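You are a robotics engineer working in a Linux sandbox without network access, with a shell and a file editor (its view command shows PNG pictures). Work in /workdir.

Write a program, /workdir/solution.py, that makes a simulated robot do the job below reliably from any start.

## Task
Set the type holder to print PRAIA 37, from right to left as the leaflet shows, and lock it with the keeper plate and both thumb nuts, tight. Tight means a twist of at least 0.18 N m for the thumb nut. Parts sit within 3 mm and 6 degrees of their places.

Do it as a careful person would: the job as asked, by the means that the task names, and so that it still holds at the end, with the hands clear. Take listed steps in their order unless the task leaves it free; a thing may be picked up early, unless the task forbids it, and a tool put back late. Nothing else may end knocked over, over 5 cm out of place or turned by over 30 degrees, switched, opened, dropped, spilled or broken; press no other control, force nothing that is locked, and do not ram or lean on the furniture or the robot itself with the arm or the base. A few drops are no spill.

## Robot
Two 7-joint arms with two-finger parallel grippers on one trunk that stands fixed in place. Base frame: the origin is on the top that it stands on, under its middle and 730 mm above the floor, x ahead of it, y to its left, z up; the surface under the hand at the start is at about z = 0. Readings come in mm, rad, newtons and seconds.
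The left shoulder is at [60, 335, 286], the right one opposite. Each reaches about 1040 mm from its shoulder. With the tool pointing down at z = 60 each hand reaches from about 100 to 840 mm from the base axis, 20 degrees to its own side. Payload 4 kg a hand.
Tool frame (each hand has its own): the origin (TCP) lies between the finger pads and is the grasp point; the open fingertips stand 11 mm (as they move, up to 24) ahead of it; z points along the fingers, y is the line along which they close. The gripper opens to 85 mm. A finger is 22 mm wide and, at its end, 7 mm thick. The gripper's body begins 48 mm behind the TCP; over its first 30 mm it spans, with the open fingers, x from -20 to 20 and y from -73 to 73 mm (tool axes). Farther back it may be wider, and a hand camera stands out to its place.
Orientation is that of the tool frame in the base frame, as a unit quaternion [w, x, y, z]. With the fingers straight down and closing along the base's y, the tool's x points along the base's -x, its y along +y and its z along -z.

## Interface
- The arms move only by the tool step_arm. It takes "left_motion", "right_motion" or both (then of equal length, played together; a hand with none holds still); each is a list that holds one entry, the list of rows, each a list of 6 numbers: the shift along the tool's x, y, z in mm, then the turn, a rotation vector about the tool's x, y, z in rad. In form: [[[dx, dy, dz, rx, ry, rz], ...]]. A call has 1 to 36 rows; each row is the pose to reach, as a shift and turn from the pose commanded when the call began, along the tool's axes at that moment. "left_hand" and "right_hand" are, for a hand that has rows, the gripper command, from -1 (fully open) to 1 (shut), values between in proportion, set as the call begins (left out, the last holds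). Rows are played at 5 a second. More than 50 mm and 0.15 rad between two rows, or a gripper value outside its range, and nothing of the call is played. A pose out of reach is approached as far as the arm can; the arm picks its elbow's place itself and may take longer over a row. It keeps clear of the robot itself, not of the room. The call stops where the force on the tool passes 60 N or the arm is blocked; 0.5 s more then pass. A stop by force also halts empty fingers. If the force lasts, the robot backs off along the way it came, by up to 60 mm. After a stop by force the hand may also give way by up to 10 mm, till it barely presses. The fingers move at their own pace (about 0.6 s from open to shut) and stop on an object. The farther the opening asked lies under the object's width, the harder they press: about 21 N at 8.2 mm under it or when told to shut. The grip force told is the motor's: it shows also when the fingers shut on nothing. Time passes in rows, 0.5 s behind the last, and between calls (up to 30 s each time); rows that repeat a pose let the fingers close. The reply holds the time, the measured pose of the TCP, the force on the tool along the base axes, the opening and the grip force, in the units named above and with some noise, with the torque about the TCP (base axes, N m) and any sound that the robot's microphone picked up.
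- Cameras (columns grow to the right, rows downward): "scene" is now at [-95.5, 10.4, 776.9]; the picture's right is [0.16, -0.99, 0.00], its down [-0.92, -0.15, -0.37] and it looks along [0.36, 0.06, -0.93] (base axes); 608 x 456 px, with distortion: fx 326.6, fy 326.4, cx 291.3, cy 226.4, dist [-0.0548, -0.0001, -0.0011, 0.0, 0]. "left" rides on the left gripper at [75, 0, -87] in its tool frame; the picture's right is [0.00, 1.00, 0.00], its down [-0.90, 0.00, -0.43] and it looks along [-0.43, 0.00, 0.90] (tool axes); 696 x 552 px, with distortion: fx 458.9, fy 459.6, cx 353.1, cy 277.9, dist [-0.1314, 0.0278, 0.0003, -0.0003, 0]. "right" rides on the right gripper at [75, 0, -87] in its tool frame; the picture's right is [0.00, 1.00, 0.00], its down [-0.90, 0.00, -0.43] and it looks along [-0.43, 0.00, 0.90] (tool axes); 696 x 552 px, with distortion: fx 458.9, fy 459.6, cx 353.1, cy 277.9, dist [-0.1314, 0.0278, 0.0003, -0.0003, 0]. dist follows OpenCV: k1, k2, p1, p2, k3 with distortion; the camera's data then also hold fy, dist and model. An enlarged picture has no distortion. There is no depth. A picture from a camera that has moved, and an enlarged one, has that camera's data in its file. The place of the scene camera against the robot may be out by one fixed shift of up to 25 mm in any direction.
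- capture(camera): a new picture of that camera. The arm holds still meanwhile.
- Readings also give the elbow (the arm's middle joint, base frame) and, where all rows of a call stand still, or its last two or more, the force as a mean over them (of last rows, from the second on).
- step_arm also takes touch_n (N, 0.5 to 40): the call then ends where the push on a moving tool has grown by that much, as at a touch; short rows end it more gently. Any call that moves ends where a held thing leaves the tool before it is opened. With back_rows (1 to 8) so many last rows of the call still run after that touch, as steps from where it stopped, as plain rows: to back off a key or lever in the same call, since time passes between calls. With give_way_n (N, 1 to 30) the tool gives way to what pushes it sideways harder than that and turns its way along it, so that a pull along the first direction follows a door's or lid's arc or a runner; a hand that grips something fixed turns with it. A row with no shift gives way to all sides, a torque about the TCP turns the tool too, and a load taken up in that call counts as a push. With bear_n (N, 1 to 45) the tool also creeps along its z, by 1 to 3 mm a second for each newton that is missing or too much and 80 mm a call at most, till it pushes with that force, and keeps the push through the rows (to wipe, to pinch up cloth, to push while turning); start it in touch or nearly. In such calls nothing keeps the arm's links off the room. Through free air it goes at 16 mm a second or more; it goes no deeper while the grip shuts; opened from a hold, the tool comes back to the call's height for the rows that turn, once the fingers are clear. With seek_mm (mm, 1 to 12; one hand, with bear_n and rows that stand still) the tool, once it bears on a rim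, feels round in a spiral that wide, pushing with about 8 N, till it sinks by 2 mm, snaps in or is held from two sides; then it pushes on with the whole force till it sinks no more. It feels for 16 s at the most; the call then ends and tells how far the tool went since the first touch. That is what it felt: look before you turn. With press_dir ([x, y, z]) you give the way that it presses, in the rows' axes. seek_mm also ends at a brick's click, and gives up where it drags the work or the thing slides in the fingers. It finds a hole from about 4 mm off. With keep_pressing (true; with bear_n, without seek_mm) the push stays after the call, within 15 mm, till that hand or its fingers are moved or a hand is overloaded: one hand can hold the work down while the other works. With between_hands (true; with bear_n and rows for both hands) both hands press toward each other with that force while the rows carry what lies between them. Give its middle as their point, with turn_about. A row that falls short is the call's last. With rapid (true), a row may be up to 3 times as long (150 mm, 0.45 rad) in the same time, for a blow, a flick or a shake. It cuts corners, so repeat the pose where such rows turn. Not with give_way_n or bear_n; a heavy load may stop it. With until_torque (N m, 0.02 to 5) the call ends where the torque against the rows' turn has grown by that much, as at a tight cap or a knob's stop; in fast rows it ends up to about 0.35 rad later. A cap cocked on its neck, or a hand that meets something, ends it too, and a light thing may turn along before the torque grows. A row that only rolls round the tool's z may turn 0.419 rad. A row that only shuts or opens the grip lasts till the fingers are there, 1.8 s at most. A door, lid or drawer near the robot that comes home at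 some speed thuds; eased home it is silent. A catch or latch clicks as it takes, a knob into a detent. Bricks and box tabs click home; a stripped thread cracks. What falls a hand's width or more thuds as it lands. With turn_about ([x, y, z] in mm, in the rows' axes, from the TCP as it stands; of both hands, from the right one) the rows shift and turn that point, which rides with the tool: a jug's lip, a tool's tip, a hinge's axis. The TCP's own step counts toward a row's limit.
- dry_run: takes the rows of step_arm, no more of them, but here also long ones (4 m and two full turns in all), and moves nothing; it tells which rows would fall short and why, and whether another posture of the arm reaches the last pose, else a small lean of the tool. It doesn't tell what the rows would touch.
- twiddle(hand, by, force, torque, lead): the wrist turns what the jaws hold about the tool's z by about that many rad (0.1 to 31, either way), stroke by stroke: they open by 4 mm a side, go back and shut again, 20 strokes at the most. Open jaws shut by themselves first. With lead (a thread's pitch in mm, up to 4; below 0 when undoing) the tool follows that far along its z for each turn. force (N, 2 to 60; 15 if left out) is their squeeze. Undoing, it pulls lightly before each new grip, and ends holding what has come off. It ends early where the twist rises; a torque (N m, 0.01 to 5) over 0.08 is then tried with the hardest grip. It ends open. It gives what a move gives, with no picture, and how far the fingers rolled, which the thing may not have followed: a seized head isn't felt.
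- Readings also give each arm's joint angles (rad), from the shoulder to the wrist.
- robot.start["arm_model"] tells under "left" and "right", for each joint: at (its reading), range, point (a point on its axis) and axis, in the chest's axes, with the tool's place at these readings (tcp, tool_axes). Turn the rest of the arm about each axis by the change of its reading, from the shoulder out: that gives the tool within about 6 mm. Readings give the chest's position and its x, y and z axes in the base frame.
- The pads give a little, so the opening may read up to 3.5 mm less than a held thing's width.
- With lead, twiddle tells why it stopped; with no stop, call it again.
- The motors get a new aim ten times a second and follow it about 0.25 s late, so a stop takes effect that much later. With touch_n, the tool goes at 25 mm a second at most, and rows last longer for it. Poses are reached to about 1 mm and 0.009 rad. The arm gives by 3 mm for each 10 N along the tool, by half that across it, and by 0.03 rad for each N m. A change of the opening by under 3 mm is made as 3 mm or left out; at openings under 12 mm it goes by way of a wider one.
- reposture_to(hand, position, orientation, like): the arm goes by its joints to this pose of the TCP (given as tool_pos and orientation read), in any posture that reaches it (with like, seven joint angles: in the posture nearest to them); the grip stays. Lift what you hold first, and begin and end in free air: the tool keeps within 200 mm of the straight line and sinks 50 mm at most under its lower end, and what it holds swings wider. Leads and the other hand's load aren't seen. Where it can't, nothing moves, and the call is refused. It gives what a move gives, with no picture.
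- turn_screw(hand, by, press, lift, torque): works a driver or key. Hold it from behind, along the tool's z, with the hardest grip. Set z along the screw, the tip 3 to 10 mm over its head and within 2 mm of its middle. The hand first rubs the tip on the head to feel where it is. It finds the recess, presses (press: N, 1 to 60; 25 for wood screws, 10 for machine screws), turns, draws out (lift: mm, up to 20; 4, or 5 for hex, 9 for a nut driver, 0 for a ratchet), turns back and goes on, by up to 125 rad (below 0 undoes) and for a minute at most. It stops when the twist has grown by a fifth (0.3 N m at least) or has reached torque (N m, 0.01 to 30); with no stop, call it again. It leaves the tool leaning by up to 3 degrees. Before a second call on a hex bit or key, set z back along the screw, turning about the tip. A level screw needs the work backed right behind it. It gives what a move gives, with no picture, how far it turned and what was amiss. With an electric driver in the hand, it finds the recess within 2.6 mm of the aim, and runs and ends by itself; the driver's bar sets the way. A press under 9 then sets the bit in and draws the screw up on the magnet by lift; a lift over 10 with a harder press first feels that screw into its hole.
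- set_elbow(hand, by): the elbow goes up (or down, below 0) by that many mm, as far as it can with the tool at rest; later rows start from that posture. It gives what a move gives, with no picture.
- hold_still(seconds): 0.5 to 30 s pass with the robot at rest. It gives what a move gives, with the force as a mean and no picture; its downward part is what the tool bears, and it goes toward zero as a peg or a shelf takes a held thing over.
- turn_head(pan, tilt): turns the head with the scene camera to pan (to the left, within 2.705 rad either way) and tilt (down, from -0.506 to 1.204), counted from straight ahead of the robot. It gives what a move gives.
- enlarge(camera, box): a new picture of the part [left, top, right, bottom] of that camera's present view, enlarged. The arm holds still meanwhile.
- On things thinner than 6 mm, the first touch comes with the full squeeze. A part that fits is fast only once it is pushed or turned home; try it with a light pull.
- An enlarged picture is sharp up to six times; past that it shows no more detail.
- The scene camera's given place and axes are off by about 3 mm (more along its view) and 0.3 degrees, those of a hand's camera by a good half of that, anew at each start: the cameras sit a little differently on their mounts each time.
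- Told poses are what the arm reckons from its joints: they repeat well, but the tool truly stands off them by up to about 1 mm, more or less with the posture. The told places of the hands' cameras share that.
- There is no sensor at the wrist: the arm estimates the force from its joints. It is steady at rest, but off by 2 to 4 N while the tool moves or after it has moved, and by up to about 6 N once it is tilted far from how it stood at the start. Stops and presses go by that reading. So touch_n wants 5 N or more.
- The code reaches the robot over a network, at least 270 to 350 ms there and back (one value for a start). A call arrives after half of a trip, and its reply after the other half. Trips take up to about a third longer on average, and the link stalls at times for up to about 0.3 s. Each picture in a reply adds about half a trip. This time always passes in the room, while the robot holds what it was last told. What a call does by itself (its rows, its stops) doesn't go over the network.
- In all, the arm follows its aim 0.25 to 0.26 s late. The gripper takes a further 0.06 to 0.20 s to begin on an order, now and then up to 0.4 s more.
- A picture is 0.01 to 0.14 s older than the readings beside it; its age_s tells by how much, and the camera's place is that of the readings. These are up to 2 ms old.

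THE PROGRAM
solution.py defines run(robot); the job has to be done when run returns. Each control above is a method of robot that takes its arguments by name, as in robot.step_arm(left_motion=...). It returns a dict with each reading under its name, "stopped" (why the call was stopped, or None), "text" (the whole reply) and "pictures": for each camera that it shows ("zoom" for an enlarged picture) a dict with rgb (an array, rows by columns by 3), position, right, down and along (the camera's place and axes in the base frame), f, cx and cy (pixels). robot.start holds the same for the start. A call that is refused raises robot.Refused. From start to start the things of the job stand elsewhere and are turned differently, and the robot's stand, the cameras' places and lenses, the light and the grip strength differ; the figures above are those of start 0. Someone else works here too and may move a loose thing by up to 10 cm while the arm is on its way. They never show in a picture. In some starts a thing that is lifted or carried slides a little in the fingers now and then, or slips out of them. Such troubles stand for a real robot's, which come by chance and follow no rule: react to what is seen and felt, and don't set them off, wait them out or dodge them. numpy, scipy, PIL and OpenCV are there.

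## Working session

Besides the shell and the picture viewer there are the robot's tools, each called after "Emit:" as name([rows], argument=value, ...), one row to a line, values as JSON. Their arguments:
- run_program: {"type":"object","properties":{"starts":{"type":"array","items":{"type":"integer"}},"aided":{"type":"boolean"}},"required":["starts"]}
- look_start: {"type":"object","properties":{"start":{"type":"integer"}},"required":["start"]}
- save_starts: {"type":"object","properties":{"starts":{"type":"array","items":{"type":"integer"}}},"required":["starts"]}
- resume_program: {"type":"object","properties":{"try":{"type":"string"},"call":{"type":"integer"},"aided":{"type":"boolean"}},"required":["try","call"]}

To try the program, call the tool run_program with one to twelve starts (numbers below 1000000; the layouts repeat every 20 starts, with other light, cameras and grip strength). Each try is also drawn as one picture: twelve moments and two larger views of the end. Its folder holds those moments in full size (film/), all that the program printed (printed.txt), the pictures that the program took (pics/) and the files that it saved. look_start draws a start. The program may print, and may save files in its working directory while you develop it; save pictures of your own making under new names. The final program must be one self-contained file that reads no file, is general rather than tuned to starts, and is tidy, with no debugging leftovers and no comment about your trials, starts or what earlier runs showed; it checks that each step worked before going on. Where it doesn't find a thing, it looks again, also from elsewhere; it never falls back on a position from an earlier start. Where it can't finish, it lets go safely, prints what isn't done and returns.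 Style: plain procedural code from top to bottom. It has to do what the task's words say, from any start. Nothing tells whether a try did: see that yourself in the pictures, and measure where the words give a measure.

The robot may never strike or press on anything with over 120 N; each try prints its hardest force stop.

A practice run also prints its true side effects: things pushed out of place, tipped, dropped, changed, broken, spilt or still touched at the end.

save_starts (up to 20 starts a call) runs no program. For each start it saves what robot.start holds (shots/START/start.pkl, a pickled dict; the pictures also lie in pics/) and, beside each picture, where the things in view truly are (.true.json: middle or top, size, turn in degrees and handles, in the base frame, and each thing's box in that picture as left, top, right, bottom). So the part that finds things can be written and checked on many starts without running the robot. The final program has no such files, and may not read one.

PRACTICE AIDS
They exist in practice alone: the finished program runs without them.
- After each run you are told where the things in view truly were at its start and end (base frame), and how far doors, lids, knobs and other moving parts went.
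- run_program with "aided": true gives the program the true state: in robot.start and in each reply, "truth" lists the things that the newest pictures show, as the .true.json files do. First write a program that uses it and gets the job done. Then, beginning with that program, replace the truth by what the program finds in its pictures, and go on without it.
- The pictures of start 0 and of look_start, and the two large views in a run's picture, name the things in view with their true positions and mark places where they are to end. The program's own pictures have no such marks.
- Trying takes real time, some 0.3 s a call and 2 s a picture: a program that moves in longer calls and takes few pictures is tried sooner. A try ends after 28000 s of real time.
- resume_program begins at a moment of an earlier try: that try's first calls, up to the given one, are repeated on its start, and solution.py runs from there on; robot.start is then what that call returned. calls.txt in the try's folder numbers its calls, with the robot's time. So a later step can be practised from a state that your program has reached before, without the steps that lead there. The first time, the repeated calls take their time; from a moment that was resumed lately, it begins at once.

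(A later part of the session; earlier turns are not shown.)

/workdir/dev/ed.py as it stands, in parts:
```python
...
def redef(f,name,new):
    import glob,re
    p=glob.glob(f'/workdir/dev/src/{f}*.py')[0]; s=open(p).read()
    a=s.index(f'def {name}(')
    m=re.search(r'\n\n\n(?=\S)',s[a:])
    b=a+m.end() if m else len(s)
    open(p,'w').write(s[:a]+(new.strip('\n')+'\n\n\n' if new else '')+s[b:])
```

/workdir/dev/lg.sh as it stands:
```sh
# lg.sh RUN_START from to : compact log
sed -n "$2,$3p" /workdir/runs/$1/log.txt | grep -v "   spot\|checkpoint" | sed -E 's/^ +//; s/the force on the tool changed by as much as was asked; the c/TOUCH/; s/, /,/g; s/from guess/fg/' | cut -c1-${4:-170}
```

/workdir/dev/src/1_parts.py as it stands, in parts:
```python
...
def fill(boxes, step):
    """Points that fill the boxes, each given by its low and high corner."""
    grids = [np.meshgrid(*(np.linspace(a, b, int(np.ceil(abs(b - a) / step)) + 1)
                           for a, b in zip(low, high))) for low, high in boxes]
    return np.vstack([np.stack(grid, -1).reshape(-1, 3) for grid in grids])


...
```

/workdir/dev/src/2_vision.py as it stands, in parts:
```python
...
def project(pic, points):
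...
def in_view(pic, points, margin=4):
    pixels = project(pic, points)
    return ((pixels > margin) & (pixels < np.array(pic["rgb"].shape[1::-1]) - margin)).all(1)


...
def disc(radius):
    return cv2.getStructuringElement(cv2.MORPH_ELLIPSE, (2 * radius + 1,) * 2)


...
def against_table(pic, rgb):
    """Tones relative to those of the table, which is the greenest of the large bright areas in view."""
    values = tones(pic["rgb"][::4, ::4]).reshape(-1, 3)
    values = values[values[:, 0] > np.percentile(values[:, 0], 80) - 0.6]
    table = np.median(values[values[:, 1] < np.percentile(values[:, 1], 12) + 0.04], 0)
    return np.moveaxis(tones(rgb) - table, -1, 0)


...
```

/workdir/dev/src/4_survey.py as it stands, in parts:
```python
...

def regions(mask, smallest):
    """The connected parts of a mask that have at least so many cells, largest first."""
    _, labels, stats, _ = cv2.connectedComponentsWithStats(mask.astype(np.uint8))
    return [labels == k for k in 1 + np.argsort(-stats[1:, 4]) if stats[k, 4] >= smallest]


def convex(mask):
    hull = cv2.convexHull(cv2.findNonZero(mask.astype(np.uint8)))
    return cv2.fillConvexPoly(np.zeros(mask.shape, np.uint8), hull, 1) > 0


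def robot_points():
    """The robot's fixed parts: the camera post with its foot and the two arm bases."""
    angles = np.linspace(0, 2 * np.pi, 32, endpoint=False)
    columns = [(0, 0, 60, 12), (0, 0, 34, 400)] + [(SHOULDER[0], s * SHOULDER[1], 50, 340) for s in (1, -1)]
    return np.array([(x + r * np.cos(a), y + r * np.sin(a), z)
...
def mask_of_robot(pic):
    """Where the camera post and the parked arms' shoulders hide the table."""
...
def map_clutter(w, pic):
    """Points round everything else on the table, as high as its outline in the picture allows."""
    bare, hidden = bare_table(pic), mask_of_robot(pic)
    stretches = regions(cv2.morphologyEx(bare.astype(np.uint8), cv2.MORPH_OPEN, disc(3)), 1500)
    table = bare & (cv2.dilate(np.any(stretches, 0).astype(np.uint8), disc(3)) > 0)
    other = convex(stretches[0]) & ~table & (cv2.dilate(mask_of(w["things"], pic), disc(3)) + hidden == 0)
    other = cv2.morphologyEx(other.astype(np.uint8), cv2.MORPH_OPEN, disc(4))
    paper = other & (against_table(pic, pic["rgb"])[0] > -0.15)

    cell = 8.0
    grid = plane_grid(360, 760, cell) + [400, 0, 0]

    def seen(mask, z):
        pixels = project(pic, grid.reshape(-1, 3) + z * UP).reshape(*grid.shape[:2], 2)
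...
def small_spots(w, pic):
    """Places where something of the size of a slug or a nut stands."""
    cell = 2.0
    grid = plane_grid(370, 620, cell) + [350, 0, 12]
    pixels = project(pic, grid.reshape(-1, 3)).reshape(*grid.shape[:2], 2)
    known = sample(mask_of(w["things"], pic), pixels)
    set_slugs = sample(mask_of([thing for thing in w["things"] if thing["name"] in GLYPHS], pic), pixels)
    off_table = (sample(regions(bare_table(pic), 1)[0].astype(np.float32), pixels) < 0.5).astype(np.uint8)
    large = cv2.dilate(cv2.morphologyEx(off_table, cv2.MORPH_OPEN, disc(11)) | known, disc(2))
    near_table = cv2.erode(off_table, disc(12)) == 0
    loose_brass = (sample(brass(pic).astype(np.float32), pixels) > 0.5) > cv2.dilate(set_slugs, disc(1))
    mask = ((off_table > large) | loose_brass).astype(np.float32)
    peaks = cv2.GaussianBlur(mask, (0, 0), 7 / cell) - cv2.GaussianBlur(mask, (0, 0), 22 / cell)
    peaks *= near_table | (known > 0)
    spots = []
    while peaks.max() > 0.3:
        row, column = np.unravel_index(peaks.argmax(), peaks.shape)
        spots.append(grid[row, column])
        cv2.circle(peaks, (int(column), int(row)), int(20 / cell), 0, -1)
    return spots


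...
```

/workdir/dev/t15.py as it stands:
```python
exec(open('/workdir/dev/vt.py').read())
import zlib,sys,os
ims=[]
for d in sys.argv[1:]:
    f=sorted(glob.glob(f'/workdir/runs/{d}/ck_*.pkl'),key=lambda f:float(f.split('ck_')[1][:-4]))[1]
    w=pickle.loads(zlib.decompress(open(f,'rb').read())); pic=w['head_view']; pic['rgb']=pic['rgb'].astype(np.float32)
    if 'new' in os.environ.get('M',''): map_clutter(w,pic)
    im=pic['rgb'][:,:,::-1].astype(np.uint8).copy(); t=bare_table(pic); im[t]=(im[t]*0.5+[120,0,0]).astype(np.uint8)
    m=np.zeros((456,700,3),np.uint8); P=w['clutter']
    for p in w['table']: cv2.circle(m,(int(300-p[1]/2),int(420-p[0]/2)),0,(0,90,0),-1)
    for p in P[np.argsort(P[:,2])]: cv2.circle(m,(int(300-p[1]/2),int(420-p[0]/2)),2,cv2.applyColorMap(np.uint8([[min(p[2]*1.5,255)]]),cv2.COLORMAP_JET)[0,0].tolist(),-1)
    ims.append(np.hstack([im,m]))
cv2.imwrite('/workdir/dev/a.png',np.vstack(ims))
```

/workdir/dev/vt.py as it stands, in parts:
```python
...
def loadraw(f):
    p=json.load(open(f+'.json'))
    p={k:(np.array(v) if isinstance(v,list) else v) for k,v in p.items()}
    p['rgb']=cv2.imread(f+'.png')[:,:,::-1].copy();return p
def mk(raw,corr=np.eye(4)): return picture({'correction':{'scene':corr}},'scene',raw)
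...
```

```bash
cd /workdir/dev; cat > t17.py <<'EOF'
exec(open('/workdir/dev/vt.py').read())
rows=[]
for d in glob.glob('/workdir/shots/*'):
    s=int(d.split('/')[-1]); pic=mk(loadraw(d+'/pics/000_scene'))
    b,p,y=against_table(pic,pic['rgb']); 
    g=fill([((-100,-250,0),(420,250,0))],10); u=project(pic,g)[in_view(pic,g)].astype(int); tp=p[u[:,1],u[:,0]]; tb=b[u[:,1],u[:,0]]
    rgb=np.median(pic['rgb'][u[:,1],u[:,0]],0)
    ok=(tp<0.05)&(tb>-0.5)
    top=b>np.percentile(b,96)
    rows.append((rgb[1],s,rgb.round(),np.percentile(tp[ok],(2,50,95)).round(3),np.percentile(tb[ok],(5,99)).round(2),np.percentile(p[top],(10,50)).round(3),np.median(b[top]).round(2),np.median(pic['rgb'][top],0).round()))
rows.sort(key=lambda r:r[5][1])
for r in rows[:14]+rows[14::8]: print(*r[1:])
EOF
python3 t17.py
```

```text
31 [215. 213. 177.] [-0.016  0.004  0.017] [-0.2   0.17] [0.014 0.06 ] 0.17 [255. 249. 225.]
121 [192. 195. 179.] [-0.011  0.005  0.017] [-0.18  0.1 ] [0.057 0.069] 0.23 [251. 241. 244.]
150 [187. 186. 165.] [-0.022  0.003  0.017] [-0.19  0.08] [0.064 0.073] 0.28 [254. 242. 235.]
146 [194. 204. 179.] [-0.019  0.004  0.023] [-0.16  0.11] [0.069 0.074] 0.22 [253. 248. 237.]
138 [187. 196. 178.] [-0.025  0.004  0.019] [-0.18  0.11] [0.07  0.075] 0.25 [247. 239. 232.]
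111 [175. 183. 157.] [-0.017  0.002  0.017] [-0.22  0.16] [0.07  0.075] 0.27 [238. 234. 221.]
139 [185. 184. 161.] [-0.017  0.004  0.016] [-0.17  0.15] [0.066 0.076] 0.3 [244. 235. 229.]
131 [188. 200. 178.] [-0.018  0.006  0.019] [-0.17  0.12] [0.073 0.077] 0.24 [247. 244. 234.]
109 [181. 185. 164.] [-0.014  0.003  0.017] [-0.17  0.13] [0.071 0.077] 0.28 [244. 236. 227.]
124 [205. 216. 195.] [-0.035  0.003  0.014] [-0.22  0.14] [0.076 0.077] 0.2 [255. 255. 255.]
105 [194. 198. 170.] [-0.011  0.002  0.015] [-0.18  0.16] [0.066 0.078] 0.27 [254. 247. 234.]
106 [176. 184. 160.] [-0.025  0.002  0.016] [-0.2   0.13] [0.075 0.079] 0.29 [249. 241. 229.]
110 [177. 181. 160.] [-0.017  0.003  0.016] [-0.19  0.12] [0.074 0.079] 0.27 [239. 228. 219.]
144 [164. 172. 157.] [-0.019  0.002  0.018] [-0.23  0.17] [0.076 0.08 ] 0.28 [229. 221. 216.]
130 [184. 189. 169.] [-0.016  0.005  0.021] [-0.18  0.12] [0.077 0.08 ] 0.29 [254. 253. 252.]
119 [165. 169. 154.] [-0.015  0.002  0.016] [-0.19  0.12] [0.076 0.082] 0.33 [237. 226. 224.]
142 [161. 176. 154.] [-0.026  0.003  0.019] [-0.19  0.16] [0.078 0.084] 0.27 [224. 224. 216.]
141 [163. 169. 158.] [-0.009  0.004  0.015] [-0.2   0.11] [0.075 0.085] 0.29 [229. 222. 229.]
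122 [193. 204. 180.] [-0.035  0.003  0.013] [-0.21  0.18] [0.066 0.086] 0.24 [255. 255. 253.]
123 [161. 173. 156.] [-0.022  0.003  0.018] [-0.2   0.15] [0.078 0.087] 0.31 [228. 227. 224.]
100 [158. 176. 160.] [-0.015  0.001  0.012] [-0.19  0.14] [0.08  0.091] 0.27 [214. 221. 221.]
157 [197. 216. 199.] [-0.012  0.005  0.015] [-0.19  0.11] [0.093 0.094] 0.22 [255. 255. 255.]
133 [145. 163. 149.] [-0.018  0.003  0.014] [-0.23  0.14] [0.084 0.098] 0.32 [212. 222. 226.]
```

```bash
cd /workdir/dev; cat > /tmp/e6.py <<'EOF'
import sys; sys.path.insert(0,'/workdir/dev'); from ed import *
redef('2_','bare_table','''
def regions(mask, smallest):
    """The connected parts of a mask that have at least so many cells, largest first."""
    _, labels, stats, _ = cv2.connectedComponentsWithStats(mask.astype(np.uint8))
    return [labels == k for k in 1 + np.argsort(-stats[1:, 4]) if stats[k, 4] >= smallest]


def bare_table(pic):
    """Where wide stretches have the table's colour. Overexposed paper has no colour to go by."""
    bright, pink, yellow = against_table(pic, pic["rgb"])
    alike = (-0.095 < pink) & (pink < np.interp(bright, (-0.2, 0.1), (0.055, 0.038))) & (abs(yellow) < 0.25)
    alike &= (bright > -0.7) & (pic["rgb"][..., 1] < 249)
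    wide = regions(cv2.morphologyEx(alike.astype(np.uint8), cv2.MORPH_OPEN, disc(3)), 1500)
    return alike & (cv2.dilate(np.any([alike & False, *wide], 0).astype(np.uint8), disc(3)) > 0)
''')
redef('4_','regions','')
sub('4_','''    bare, hidden = bare_table(pic), mask_of_robot(pic)
    stretches = regions(cv2.morphologyEx(bare.astype(np.uint8), cv2.MORPH_OPEN, disc(3)), 1500)
    table = bare & (cv2.dilate(np.any(stretches, 0).astype(np.uint8), disc(3)) > 0)
    other = convex(stretches[0]) & ~table''','''    table, hidden = bare_table(pic), mask_of_robot(pic)
    other = convex(regions(table, 1)[0]) & ~table''')
sub('4_','regions(bare_table(pic), 1)[0].astype(np.float32)','bare_table(pic).astype(np.float32)')
EOF
python3 /tmp/e6.py; cat > t18.py <<'EOF'
exec(open('/workdir/dev/vt.py').read())
import sys
ims=[]
for s in sys.argv[1:]:
    pic=mk(loadraw(f'/workdir/shots/{s}/pics/000_scene')); im=pic['rgb'][:,:,::-1].astype(np.uint8).copy(); t=bare_table(pic); im[t]=(im[t]*0.5+[120,0,0]).astype(np.uint8); ims.append(cv2.resize(im,(440,330),interpolation=cv2.INTER_AREA))
cv2.imwrite('a.png',np.vstack([np.hstack(ims[:3]),np.hstack(ims[3:])]))
EOF
python3 t18.py 31 121 150 124 122 157; cat t4.py
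```

```text
exec(open('/workdir/dev/vt.py').read())
import sys
# spots recall on saved shots
for s in range(20):
    pic=mk(loadraw(f'/workdir/shots/{s}/pics/000_scene'))
    tr=truth(s)
    H=[T for n,T in tr if n=='holder']
    g=search(pic,('holder',),frame(320),330)[0][2]
    p=search(pic,('plate',),frame(280),420)[0][2]
    w={'things':[{'name':'holder','pose':g},{'name':'plate','pose':p}]}
    sp=np.array(small_spots(w,pic))
    miss=[(n,T[:2,3].round().tolist()) for n,T in tr if n not in('holder','plate') and norm(sp[:,:2]-T[:2,3],axis=1).min()>32]
    print(s,len(sp),len(tr)-2,miss)
```

View /workdir/dev/a.png

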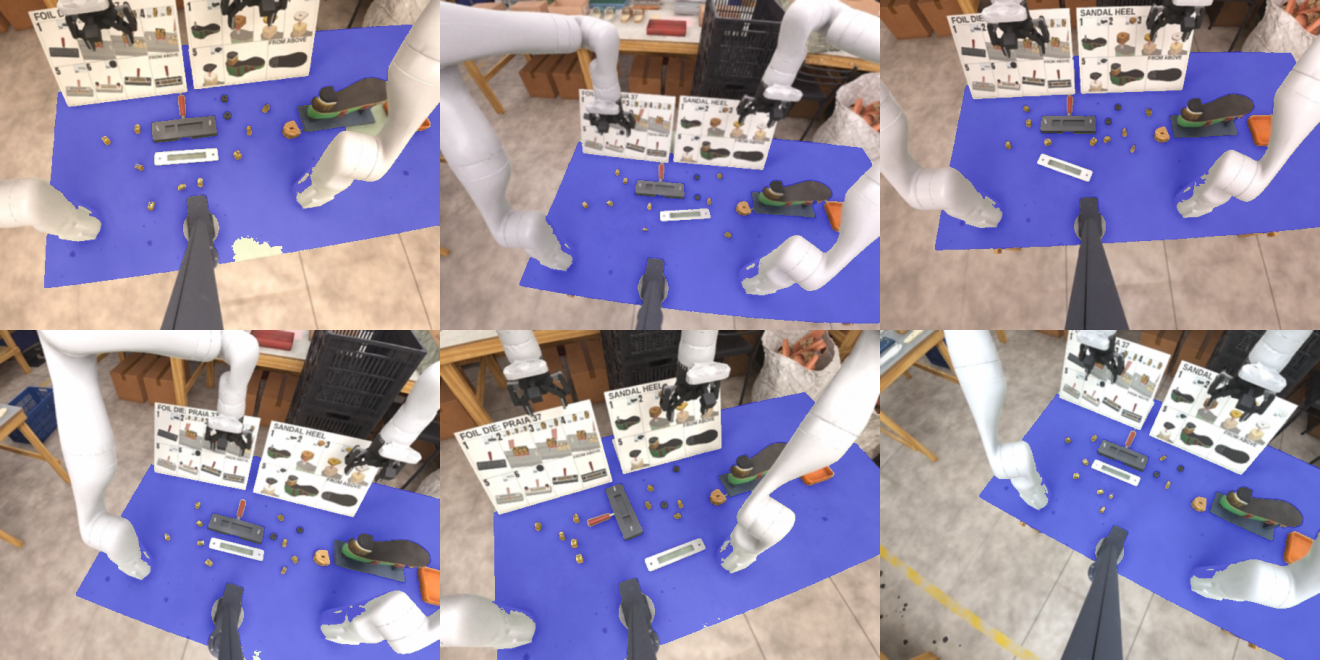

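```bash
cd /workdir/runs; echo 15; grep -v "^      >" 017_start15/log.txt | cut -c1-220 | head -24; echo 48; grep -n "dry run\|^pick\|spot.* 7 " 017_start48/log.txt | tail -12 | cut -c1-250; grep -c "dry run" 017_start48/log.txt; cd ../dev; python3 t15.py 017_start15
```

```text
15
== checkpoint 0.0
   measure holder: holder score 0.92 share 1.00 [320.67 16.35 17.69 | -0.0 -0.3 -92.26] from guess [3.64 -10.18 17.69 | -0.0 -0.3 0.74]
   measure plate: plate score 0.92 share 1.00 [203.67 16.04 0.07 | 0.0 -0.0 72.06] from guess [-76.33 16.04 0.07 | 0.0 -0.0 72.06]
   spot [282. 240.] A score 0.93 share 0.92 [281.27 238.94 0.20 | -0.1 0.0 33.93]
   spot [ 288. -248.] nut score 0.95 share 0.88 [287.51 -250.32 0.09 | -0.0 -0.0 -3.09]
   spot [338. 158.] 4 score 0.93 share 0.81 [339.27 155.74 0.20 | 0.0 -0.1 -89.70]
   spot [ 102. -190.] R score 0.94 share 0.93 [102.71 -190.97 0.01 | 0.0 -0.0 -80.83]
   spot [ 256. -142.] nut score 0.93 share 0.93 [256.96 -143.81 -0.14 | 0.0 0.0 11.74]
   spot [ 280. -204.] L score 0.95 share 0.79 [280.27 -204.03 0.37 | -0.0 0.1 -90.03]
   spot [102.  58.] A score 0.87 share 0.89 [103.32 60.16 -0.35 | 0.1 0.1 150.61]
   spot [ 186. -282.] I score 0.97 share 0.80 [187.54 -284.24 0.52 | -0.1 0.0 -109.41]
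   spot [ 208. -154.] 7 score 0.92 share 0.81 [206.41 -155.74 0.01 | 0.0 -0.0 53.75]
   spot [206. 154.] 3 score 0.87 share 0.89 [212.33 155.64 -0.08 | -0.0 0.0 -61.01]
== checkpoint 14.8
   measure holder: holder score 0.92 share 1.00 [320.71 16.49 -0.11 | -0.0 -0.1 -92.17] from guess [1.00 -0.16 -0.11 | -0.0 -0.1 0.83]
   measure plate: plate score 0.93 share 1.00 [203.71 16.02 -0.03 | 0.0 -0.0 72.05] from guess [-76.29 16.02 -0.03 | 0.0 -0.0 72.05]
   spot [282. 240.] A score 0.93 share 0.91 [281.30 238.97 0.13 | -0.1 0.0 33.85]
   spot [ 102. -190.] R score 0.94 share 0.93 [102.73 -190.96 -0.01 | 0.0 0.0 -80.83]
   spot [ 288. -248.] nut score 0.95 share 0.89 [287.50 -250.33 0.11 | -0.0 -0.0 -3.11]
   spot [338. 158.] 4 score 0.92 share 0.81 [339.31 155.78 0.15 | 0.0 -0.1 -89.74]
   spot [ 256. -142.] nut score 0.93 share 0.95 [256.89 -143.77 0.02 | 0.0 0.0 11.76]
   spot [ 282. -204.] L score 0.95 share 0.79 [280.25 -203.98 0.40 | -0.1 0.1 -89.92]
   spot [ 186. -282.] I score 0.97 share 0.80 [187.56 -284.29 0.45 | -0.1 -0.0 -109.36]
   spot [ 208. -154.] 7 score 0.91 share 0.81 [206.36 -155.74 0.07 | 0.0 -0.0 53.64]
48
17:   dry run: right hand would fall short: row 9, 10, 11, 12, 13, 14 (row 9: joint 6, 7 at its end (1 is at the shoulder); short by 5.0 mm and 0.192 rad; another posture of the arm reaches the last pose)
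26:pick P right cost 0.66 width 20.0 flaw 0.40 direct False polar [1.24, 517.73, 36.86, -1.2, -0.09, 0.15] to [1.16, 677.79, 36.86, -0.6, -0.15, 0.09]
50:pick P left cost 0.72 width 20.0 flaw 0.00 direct True polar [-0.35, 260.07, 35.33, -1.91, 0.0, 0.0] to [-0.79, 466.42, 49.33, 0.27, 0.0, 0.0]
75:   dry run: right hand would fall short: row 19, 20, 21, 22 (row 19: joint 7 at its end (1 is at the shoulder); short by 13.0 mm and 0.105 rad; another posture of the arm reaches the last pose)
76:   dry run: right hand would fall short: row 19, 20, 21, 22 (row 19: joint 7 at its end (1 is at the shoulder); short by 13.0 mm and 0.105 rad; another posture of the arm reaches the last pose)
78:pick R left cost 5.45 width 20.0 flaw 0.00 direct True polar [-0.9, 632.01, 35.33, -1.16, 0.0, 0.0] to [-0.82, 480.78, 49.33, 0.24, 0.0, 0.0]
102:pick A left cost 1.24 width 20.0 flaw 0.00 direct True polar [-0.86, 285.88, 35.33, 2.64, 0.0, 0.0] to [-0.84, 493.22, 49.33, 0.21, 0.0, 0.0]
127:pick I right cost 1.97 width 20.0 flaw 0.00 direct True polar [0.02, 297.22, 35.33, -0.1, 0.0, 0.0] to [0.7, 427.94, 49.33, 0.39, 0.0, 0.0]
152:pick A left cost 1.15 width 18.0 flaw 0.21 direct False polar [-1.33, 509.78, 31.03, -1.05, 0.12, 0.12] to [-0.99, 317.1, 31.03, -0.72, 0.12, 0.12]
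167:pick A left cost 1.02 width 20.0 flaw 0.00 direct True polar [-1.03, 260.87, 35.33, -2.33, 0.0, 0.0] to [-0.88, 514.94, 49.33, 0.18, 0.0, 0.0]
190:pick 3 right cost 1.72 width 20.0 flaw 0.00 direct True polar [1.3, 268.74, 35.33, -2.4, 0.0, 0.0] to [0.63, 406.27, 49.33, 0.46, 0.0, 0.0]
215:pick 7 left cost 2.25 width 20.0 flaw 0.00 direct True polar [-1.36, 658.61, 35.33, -1.75, 0.0, 0.0] to [-0.93, 550.13, 49.33, 0.13, 0.0, 0.0]
3
```

View /workdir/dev/a.png

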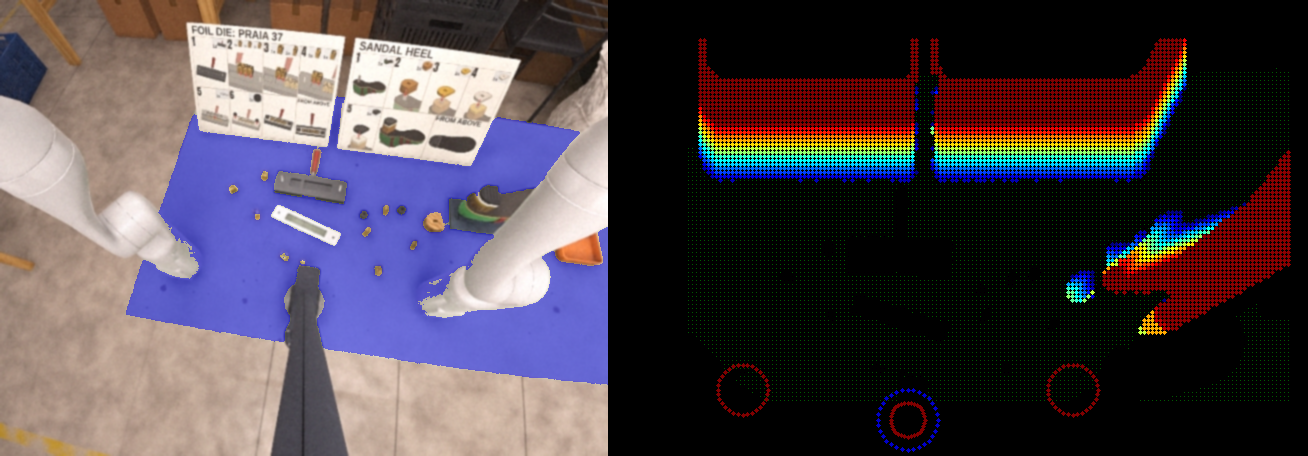

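```bash
cd /workdir/runs; echo 48; bash ../dev/lg.sh 017_start48 215 240 | head -14; echo 13;  n=$(grep -n "^pick nut" 017_start13/log.txt | sed -n 2p| cut -d: -f1); bash ../dev/lg.sh 017_start13 $n $((n+36)) 150; grep -n "^pick\|LOST\|outline" 017_start13/log.txt | tail -22 | cut -c1-150; cd ../dev; cat > t19.py <<'EOF'
exec(open('/workdir/dev/vt.py').read())
import zlib,sys
def last(d,k=-1):
    f=sorted(glob.glob(f'/workdir/runs/{d}/ck_*.pkl'),key=lambda f:float(f.split('ck_')[1][:-4]))[k]
    w=pickle.loads(zlib.decompress(open(f,'rb').read())); w['head_view']['rgb']=w['head_view']['rgb'].astype(np.float32); return w
ims=[]
for d in sys.argv[1:]:
    w=last(d); pic=w['head_view']; im=pic['rgb'][:,:,::-1].astype(np.uint8).copy()
    w['things']=[t for t in w['things'] if t['state']=='set' or t['name']=='plate']
    for s in small_spots(w,pic): cv2.circle(im,tuple(project(pic,[s])[0].astype(int).tolist()),12,(0,0,255))
    ims.append(im[100:400])
cv2.imwrite('a.png',cv2.resize(np.vstack(ims),None,fx=1.4,fy=1.4))
EOF
python3 t19.py 017_start16 017_start48 017_start13
```

```text
48
pick 7 left cost 2.25 width 20.0 flaw 0.00 direct True polar [-1.36,658.61,35.33,-1.75,0.0,0.0] to [-0.93,550.13,49.33,0.13,0.0,0.0]
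> t377.8 l n19 [0.32] at [558.5,166.5,273.6] err [-0.1,-1.3,0.3] F [0.3,1.7,0.3] o 29.2 g 0.2 j7 -0.346 
> t381.9 l n19 [0.32] at [174.9,-312.1,214.1] err [-0.5,0.2,130.8] F [0.0,-0.2,-0.7] o 29.2 g 0.0 j7 -1.11 
> t389.9 l n34 [] at [82.0,639.4,260.6] err [0.1,0.2,0.6] F [0.3,0.4,2.0] o 29.2 g 0.1 j7 0.628 
measure holder: holder score 0.64 share 0.32 [217.10 -60.23 -0.01 | 0.0 0.0 -88.74] fg [2.26 4.09 -0.01 | 0.0 0.0 -1.74]
measure holder: holder score 0.64 share 0.30 [217.09 -60.15 -0.01 | 0.0 0.0 -88.74] fg [2.18 4.08 -0.01 | 0.0 0.0 -1.74]
measure holder: holder score 0.62 share 0.17 [13.49 -1.45 -0.32 | -0.0 -0.0 -0.99] fg [-1.51 -1.45 -0.32 | -0.0 -0.0 -0.99]
measure holder: holder score 0.65 share 0.14 [215.01 -58.60 0.11 | 0.0 -0.0 -86.58] fg [0.53 2.08 0.11 | 0.0 -0.0 0.42]
13
pick nut left cost 0.55 width 26.8 flaw 0.00 direct True polar [-0.98,633.98,34.53,-0.63,0.0,0.0] to [-0.98,531.21,64.53,-0.42,0.0,0.0]
> t424.7 l n1 [0.16] at [400.5,-180.9,82.9] err [-0.1,0.1,0.4] F [-0.6,1.8,0.0] o 36.0 g 0.1 j7 -0.286 
measure nut: nut score 0.94 share 0.94 [413.35 -195.84 -0.05 | -0.0 -0.0 -12.89] fg [-0.49 0.14 -0.05 | -0.0 -0.0 -0.06]
> t428.5 l n6 [12,0.16] at [413.5,-195.4,46.6] err [0.2,0.4,-0.6] F [0.2,2.2,0.5] o 36.0 g 0.0 j7 -0.274 
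> t430.3 l n5 [8] at [413.3,-195.6,34.0] err [-0.0,0.2,-0.5] F [-1.1,-0.2,1.7] o 36.0 g 0.1 j7 -0.278 
> t431.9 l n2 [1.0] at [413.3,-195.6,34.8] err [-0.0,0.1,0.5] F [-0.9,0.2,2.2] o 26.4 g 26.7 j7 -0.279 
> t433.6 l n4 [] at [413.1,-195.8,64.6] err [-0.2,-0.1,0.3] F [-0.7,-0.1,0.8] o 26.4 g 26.9 j7 -0.272 
> t436.7 l n10 [] at [343.0,-89.5,95.5] err [0.4,0.3,0.7] F [-1.4,0.5,1.1] o 26.4 g 27.1 j7 -0.175 
measure holder: holder score 0.72 share 0.76 [364.86 -27.81 0.08 | -0.0 -0.0 -96.65] fg [-0.48 0.07 0.08 | -0.0 -0.0 -0.05]
> t438.9 l n3 [] at [355.3,-111.5,88.3] err [0.4,-0.4,-0.6] F [-0.4,-0.4,-0.1] o 26.4 g 26.7 j7 -0.168 
measure nut: nut score 0.68 share 0.94 [355.05 -111.19 54.20 | 0.1 -0.1 -24.83] fg [-0.31 0.04 0.18 | 0.1 0.0 -0.01]
in hand change [-0.31 0.04 0.18 | 0.1 0.0 -0.01] opening 26.4
holder share 0.66 [364.77 -27.80 0.08 | -0.0 -0.0 -96.68]
> t441.9 l n4 [8] at [355.0,-111.0,83.5] err [-0.1,0.2,0.1] F [-0.2,-0.1,0.9] o 26.4 g 27.1 j7 -0.171 
part at [83.72 -0.03 48.60 | 0.2 -0.2 71.86] for [84.00 0.00 48.50 | 0.0 0.0 72.00]
> t444.2 l n11 [7] at [355.3,-111.6,80.8] err [0.2,-0.4,10.4] F [-0.4,-0.4,1.8] o 26.4 g 26.5 j7 -0.171 STOP TOUCH
part at [84.42 0.12 45.90 | -0.1 0.1 72.12] for [84.00 0.00 35.50 | 0.0 0.0 72.00]
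> t446.9 l n9 [] at [355.3,-111.2,80.8] err [0.2,0.0,2.0] F [-1.3,0.2,5.4] o 26.4 g 26.7 j7 -0.171 
part at [84.02 0.08 45.90 | -0.1 0.1 72.12] for [84.00 0.00 43.90 | 0.0 0.0 72.00]
> t448.9 l n8 [7] at [355.4,-111.2,80.7] err [0.3,0.0,10.3] F [-0.3,0.2,1.8] o 26.4 g 26.6 j7 -0.169 STOP TOUCH
part at [84.01 0.18 45.80 | -0.1 0.1 72.12] for [84.00 0.00 35.50 | 0.0 0.0 72.00]
> t451.8 l n10 [] at [355.0,-111.0,80.6] err [-0.1,0.2,1.9] F [-1.6,0.3,1.2] o 26.4 g 27.0 j7 -0.171 
part at [83.86 -0.24 45.70 | -0.1 0.1 72.12] for [84.00 0.00 43.80 | 0.0 0.0 72.00]
> t453.6 l n8 [7] at [354.9,-111.0,80.6] err [-0.2,0.2,10.2] F [-1.6,0.1,1.2] o 26.4 g 27.3 j7 -0.171 STOP TOUCH
part at [83.87 -0.34 45.70 | -0.1 0.1 72.12] for [84.00 0.00 35.50 | 0.0 0.0 72.00]
> t457.3 l n14 [] at [355.2,-111.2,80.6] err [0.1,0.0,2.0] F [-1.6,-0.5,0.8] o 26.4 g 26.8 j7 -0.171 
part at [84.03 -0.02 45.70 | -0.1 0.1 72.12] for [84.00 0.00 43.70 | 0.0 0.0 72.00]
> t459.1 l n8 [7] at [355.0,-111.2,80.6] err [-0.1,0.0,10.2] F [-1.5,-0.2,1.5] o 26.4 g 26.1 j7 -0.169 STOP TOUCH
part at [84.06 -0.22 45.70 | -0.1 0.1 72.12] for [84.00 0.00 35.50 | 0.0 0.0 72.00]
put down at [413.79 -196.08 0.00 | 0.0 0.0 -12.83]
> t460.7 l n4 [] at [355.6,-111.6,111.0] err [0.5,-0.4,2.4] F [0.4,1.3,0.7] o 26.4 g 26.6 j7 -0.154 
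> t463.0 l n7 [] at [413.7,-196.0,65.6] err [-0.1,0.1,0.8] F [-0.1,-1.0,1.3] o 26.4 g 26.5 j7 -0.281 
> t465.3 l n7 [8] at [413.6,-196.4,42.5] err [-0.2,-0.3,-0.3] F [0.1,0.5,1.1] o 26.4 g 27.2 j7 -0.284 
> t467.5 l n7 [7] at [413.8,-196.2,34.8] err [0.1,0.0,1.5] F [0.1,-0.5,2.4] o 26.4 g 26.5 j7 -0.286 
> t468.6 l n1 [] at [413.8,-196.1,34.8] err [0.1,0.1,0.8] F [0.4,-0.5,2.1] o 26.4 g 27.0 j7 -0.286 
> t470.1 l n2 [0.16] at [413.8,-196.1,34.7] err [0.1,0.1,0.7] F [0.3,-0.4,1.0] o 36.0 g 0.0 j7 -0.278 
> t472.2 l n6 [0.16] at [400.5,-181.0,82.3] err [-0.0,0.5,0.2] F [-2.2,0.6,0.6] o 36.0 g 0.1 j7 -0.284 
27:pick P right cost 0.20 width 20.0 flaw 0.00 direct True polar [1.23, 487.34, 35.33, -1.15, 0.0, 0.0] to [0.7, 391.57, 49.33, 0.25, 0.0, 0.0]
60:pick R left cost 1.25 width 20.0 flaw 0.00 direct True polar [-1.17, 670.84, 35.33, -2.38, 0.0, 0.0] to [-0.91, 491.17, 49.33, 0.28, 0.0, 0.0]
84:pick A left cost 0.79 width 20.0 flaw 0.00 direct True polar [-1.22, 382.19, 35.33, -2.4, 0.0, 0.0] to [-0.89, 479.56, 49.33, 0.3, 0.0, 0.0]
108:pick I left cost 0.36 width 20.0 flaw 0.00 direct True polar [-1.27, 555.66, 35.33, -1.25, 0.0, 0.0] to [-0.86, 467.24, 49.33, 0.33, 0.0, 0.0]
134:pick A right cost 0.68 width 20.0 flaw 0.31 direct False polar [1.27, 566.68, 35.23, -0.97, -0.0, 0.0] to [1.16, 637.89, 35.23, -0.86, -0.0, 0.0]
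150:pick A left cost 1.12 width 20.0 flaw 0.00 direct True polar [-0.3, 261.12, 35.33, -1.6, 0.0, 0.0] to [-0.84, 459.21, 49.33, 0.35, 0.0, 0.0]
172:pick 3 left cost 0.13 width 20.0 flaw 0.00 direct True polar [-0.62, 306.11, 35.33, -0.63, 0.0, 0.0] to [-0.8, 443.45, 49.33, 0.39, 0.0, 0.0]
196:pick 7 left cost 6.01 width 20.0 flaw 0.00 direct True polar [-1.27, 636.33, 35.33, 1.58, 0.0, 0.0] to [-0.76, 431.07, 49.33, 0.42, 0.0, 0.0]
218:pick plate left cost 0.06 width 42.0 flaw 0.00 direct True polar [-1.09, 440.55, 23.86, 0.0, 0.0, 0.0] to [-0.86, 468.1, 45.86, 0.33, 0.0, 0.0]
240:pick nut left cost 0.35 width 26.8 flaw 0.00 direct True polar [-0.98, 633.98, 34.53, -0.63, 0.0, 0.0] to [-0.98, 528.64, 64.53, 0.21, 0.0, 0.0]
278:pick nut left cost 0.55 width 26.8 flaw 0.00 direct True polar [-0.98, 633.98, 34.53, -0.63, 0.0, 0.0] to [-0.98, 531.21, 64.53, -0.42, 0.0, 0.0]
316:pick nut left cost 0.81 width 26.8 flaw 0.00 direct True polar [-0.98, 633.98, 34.53, -0.63, 0.0, 0.0] to [-0.98, 530.84, 64.53, 0.21, 0.0, 0.0]
355:pick nut right cost 0.81 width 26.8 flaw 0.00 direct True polar [0.36, 378.29, 34.53, 0.17, 0.0, 0.0] to [0.64, 366.77, 64.53, -0.31, 0.0, 0.0]
393:pick nut right cost 0.32 width 26.8 flaw 0.00 direct True polar [0.36, 378.29, 34.53, 0.17, 0.0, 0.0] to [0.64, 367.24, 64.53, 0.32, 0.0, 0.0]
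421:pick nut right cost 0.73 width 26.8 flaw 0.00 direct True polar [0.52, 257.67, 34.53, 1.16, 0.0, 0.0] to [0.89, 500.74, 64.53, 0.06, 0.0, 0.0]
460:pick nut left cost 0.84 width 26.8 flaw 0.00 direct True polar [-1.17, 577.08, 34.53, -0.08, 0.0, 0.0] to [-0.7, 413.94, 64.53, -0.14, 0.0, 0.0]
486:LOST
496:   outline nut quality 0.80 middle [372.6  94.   10.4] tilt 21 z [0.   0.37 0.93] x [-0.63  0.73 -0.28] low -1.5
506:   outline nut quality 0.77 middle [372.5  94.1  10.2] tilt 22 z [0.02 0.37 0.93] x [-0.62  0.73 -0.28] low -1.7
517:   outline nut quality 0.79 middle [372.6  94.   10. ] tilt 22 z [0.01 0.37 0.93] x [ 0.55  0.77 -0.31] low -1.8
527:   outline nut quality 0.78 middle [372.5  93.8  10.2] tilt 22 z [0.01 0.37 0.93] x [ 0.04 -0.93  0.37] low -0.6
```

View /workdir/dev/a.png

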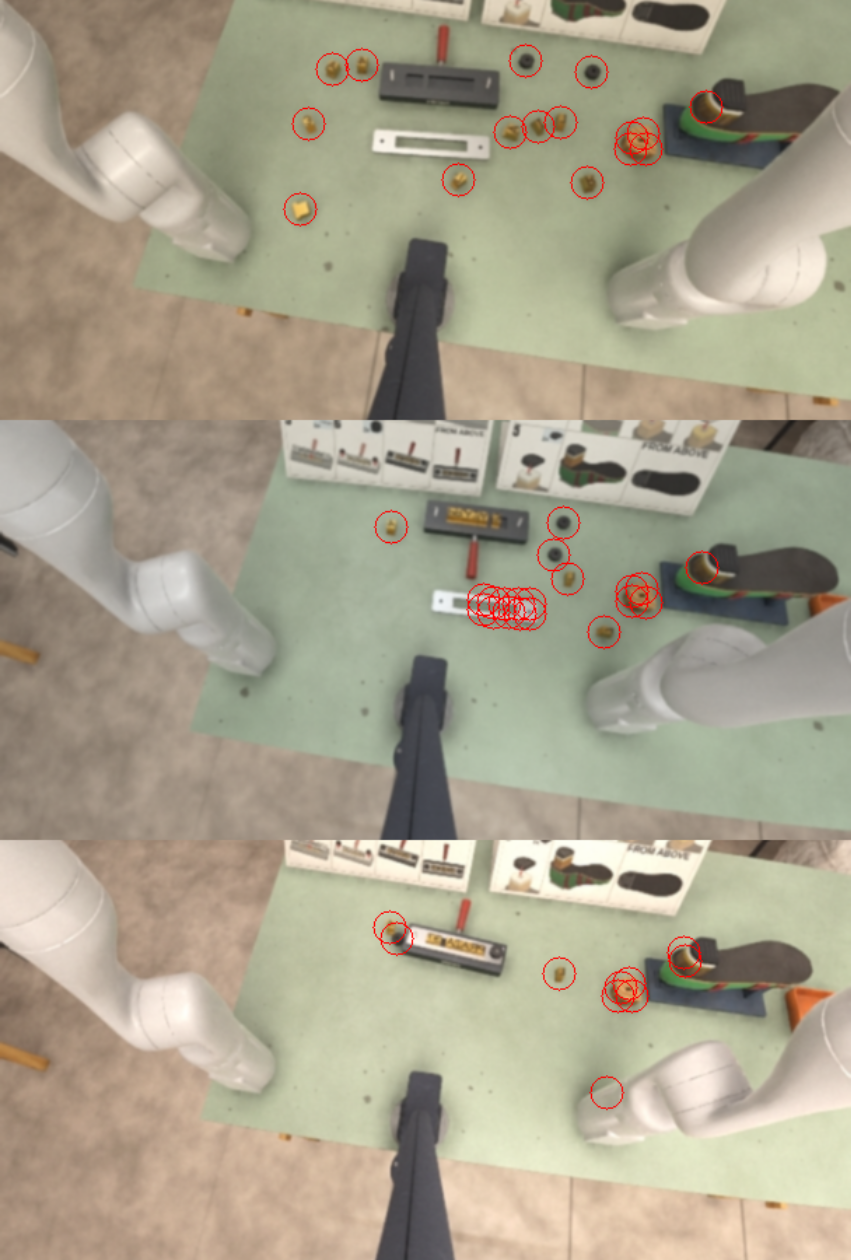

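```bash
cd /workdir/runs; grep -n "measure holder\|holder share\|calibrated\|   nut \|VERIFY\|measure plate" 017_start13/log.txt | sed -n '33,75p' | cut -c1-130; bash ../dev/lg.sh 017_start13 470 486 150; ls 017_start13/pics | grep png | sed -n '75,100p' | tr '\n' ' '
```

```text
226:   measure holder: holder score 0.63 share 0.98 [364.90 -25.07 0.15 | 0.0 -0.0 -96.60] from guess [0.13 -0.23 0.15 | 0.0 -0.0 
228:   measure plate: plate score 0.78 share 0.98 [365.11 -24.31 54.17 | -0.3 0.1 83.43] from guess [0.09 0.01 0.05 | -0.2 0.0 -0.
230:   holder share 0.98 [364.91 -25.09 0.25 | 0.0 -0.1 -96.63]
237:   measure plate: plate score 0.87 share 0.95 [364.78 -25.26 22.54 | -0.0 0.2 83.39] from guess [-0.21 0.08 0.33 | 0.0 0.2 0.0
238:   VERIFY [-0.21 0.08 0.33 | 0.0 0.2 0.01]
248:   measure holder: holder score 0.73 share 0.75 [364.74 -28.27 -0.02 | 0.0 -0.0 -96.61] from guess [3.20 0.21 -0.02 | 0.0 -0.0
252:   holder share 0.51 [364.69 -28.27 -0.02 | 0.0 -0.0 -96.62]
286:   measure holder: holder score 0.72 share 0.76 [364.86 -27.81 0.08 | -0.0 -0.0 -96.65] from guess [-0.48 0.07 0.08 | -0.0 -0.
290:   holder share 0.66 [364.77 -27.80 0.08 | -0.0 -0.0 -96.68]
324:   measure holder: holder score 0.73 share 0.80 [364.81 -28.72 0.03 | 0.1 -0.0 -96.66] from guess [0.91 0.05 0.03 | 0.1 -0.0 -
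328:   holder share 0.51 [364.77 -28.72 0.05 | 0.1 -0.0 -96.67]
363:   measure holder: holder score 0.41 share 0.74 [365.34 -28.54 0.02 | 0.0 -0.0 -96.72] from guess [-0.24 0.51 0.02 | 0.0 -0.0 
367:   holder share 0.85 [365.29 -28.54 -0.02 | 0.0 0.0 -96.72]
401:   measure holder: holder score 0.65 share 0.87 [365.66 -24.59 -0.04 | -0.0 0.1 -96.74] from guess [-3.97 -0.15 -0.04 | -0.0 0
405:   holder share 0.96 [365.37 -24.56 0.07 | -0.0 0.0 -96.76]
411:   nut [0.26 -0.32 3.45 | -0.1 -0.0 3.83] share 0.84
414:   nut [0.08 -0.01 1.22 | -0.0 -0.1 -17.52] share 0.83
417:   nut [0.15 -0.07 -0.09 | -0.0 -0.1 21.55] share 0.87
429:   measure holder: holder score 0.73 share 0.88 [365.69 -21.30 0.18 | -0.1 0.0 -96.76] from guess [-3.27 -0.35 0.18 | -0.1 0.0
433:   holder share 0.56 [365.68 -21.31 0.16 | -0.1 0.0 -96.73]
468:   measure holder: holder score 0.44 share 0.67 [367.16 -7.00 -0.07 | 0.0 -0.0 -96.56] from guess [-14.37 -0.22 -0.07 | 0.0 -0
472:   holder share 0.87 [367.08 -6.99 0.10 | -0.0 -0.0 -96.58]
479:   nut [0.12 -0.08 2.63 | 0.0 -0.1 0.23] share 0.09
481:   nut [0.68 0.49 2.74 | -0.2 0.0 13.84] share 0.08
489:   measure holder: holder score 0.87 share 0.97 [365.60 -24.81 0.00 | -0.0 -0.0 -96.39] from guess [-0.09 0.44 0.00 | -0.0 -0.
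499:   measure holder: holder score 0.87 share 0.97 [365.60 -24.81 0.01 | -0.0 -0.0 -96.39] from guess [-0.09 0.45 0.01 | -0.0 -0.
509:   measure holder: holder score 0.87 share 0.98 [365.06 -23.61 -0.68 | -0.1 -0.0 -96.40] from guess [1.28 -0.22 -0.68 | -0.1 -
520:   measure holder: holder score 0.87 share 0.98 [366.12 -26.27 0.60 | -0.0 0.0 -96.35] from guess [1.30 -1.39 0.60 | -0.0 0.0 
measure nut: nut score 0.70 share 0.82 [376.27 76.33 54.05 | -0.2 0.2 11.32] fg [-0.09 -0.08 -0.03 | 0.0 -0.0 -0.17]
in hand change [-0.09 -0.08 -0.03 | 0.0 -0.0 -0.17] opening 26.4
holder share 0.87 [367.08 -6.99 0.10 | -0.0 -0.0 -96.58]
> t894.6 l n4 [8] at [376.6,76.0,83.9] err [-0.4,-0.2,0.4] F [0.1,0.0,1.6] o 26.4 g 26.5 j7 0.115 
part at [-83.64 -0.45 48.89 | -0.2 0.2 107.96] for [-84.00 0.00 48.50 | 0.0 0.0 108.00]
> t897.6 l n11 [7] at [377.0,76.3,69.9] err [0.0,0.1,-0.6] F [-1.5,0.3,1.8] o 26.4 g 27.0 j7 0.103 
part at [-83.99 -0.08 34.89 | -0.2 0.2 107.96] for [-84.00 0.00 35.50 | 0.0 0.0 108.00]
> t920.1 l n1 [15,0.08,3.49] at [377.4,76.9,67.8] err [0.0,0.0,0.0] F [0.8,0.4,0.7] o 0.0 g 22.0 j7 0.372 STOP the grip shut on nothing
> t921.8 l n2 [0.16] at [377.4,76.8,67.8] err [0.0,-0.1,0.0] F [0.6,0.3,0.7] o 36.0 g 0.0 j7 0.372 
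nut [0.12 -0.08 2.63 | 0.0 -0.1 0.23] share 0.09
> t924.8 l n5 [] at [376.9,77.0,97.5] err [-0.5,0.1,-0.3] F [-0.4,0.6,-0.2] o 36.0 g 0.1 j7 0.407 
nut [0.68 0.49 2.74 | -0.2 0.0 13.84] share 0.08
> t927.1 l n2 [0.16] at [377.0,77.0,97.5] err [-0.1,0.0,-0.2] F [-0.4,0.7,-0.3] o 36.0 g 0.0 j7 0.407 
> t929.2 l n6 [0.16] at [373.9,96.5,146.1] err [0.2,-0.1,0.4] F [-0.5,0.9,2.0] o 36.0 g 0.1 j7 0.496 
put down at [283.62 -201.99 0.00 | 0.0 0.0 -19.21]
> t930.8 l n4 [] at [373.4,96.3,176.1] err [-0.4,-0.3,0.2] F [0.6,1.6,1.3] o 36.0 g 0.0 j7 0.529 
LOST
244_left.png 246_left.png 251_left.png 256_left.png 257_zoom.png 263_left.png 265_left.png 266_zoom.png 287_left.png 288_zoom.png 294_left.png 296_left.png 297_zoom.png 318_left.png 319_zoom.png 325_left.png 328_left.png 329_zoom.png 350_right.png 351_zoom.png 358_right.png 360_right.png 361_zoom.png 381_right.png 382_zoom.png 388_right.png 
```

```bash
cd /workdir/runs/017_start13/pics; python3 -c "
import cv2,numpy as np
f=lambda n:cv2.resize(cv2.imread(n+'.png'),None,fx=.8,fy=.8,interpolation=cv2.INTER_AREA)
cv2.imwrite('/workdir/dev/a.png',np.vstack([np.hstack([f('294_left'),f('296_left')]),np.hstack([f('358_right'),f('251_left')])]))"
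```

```text
(no output)
```

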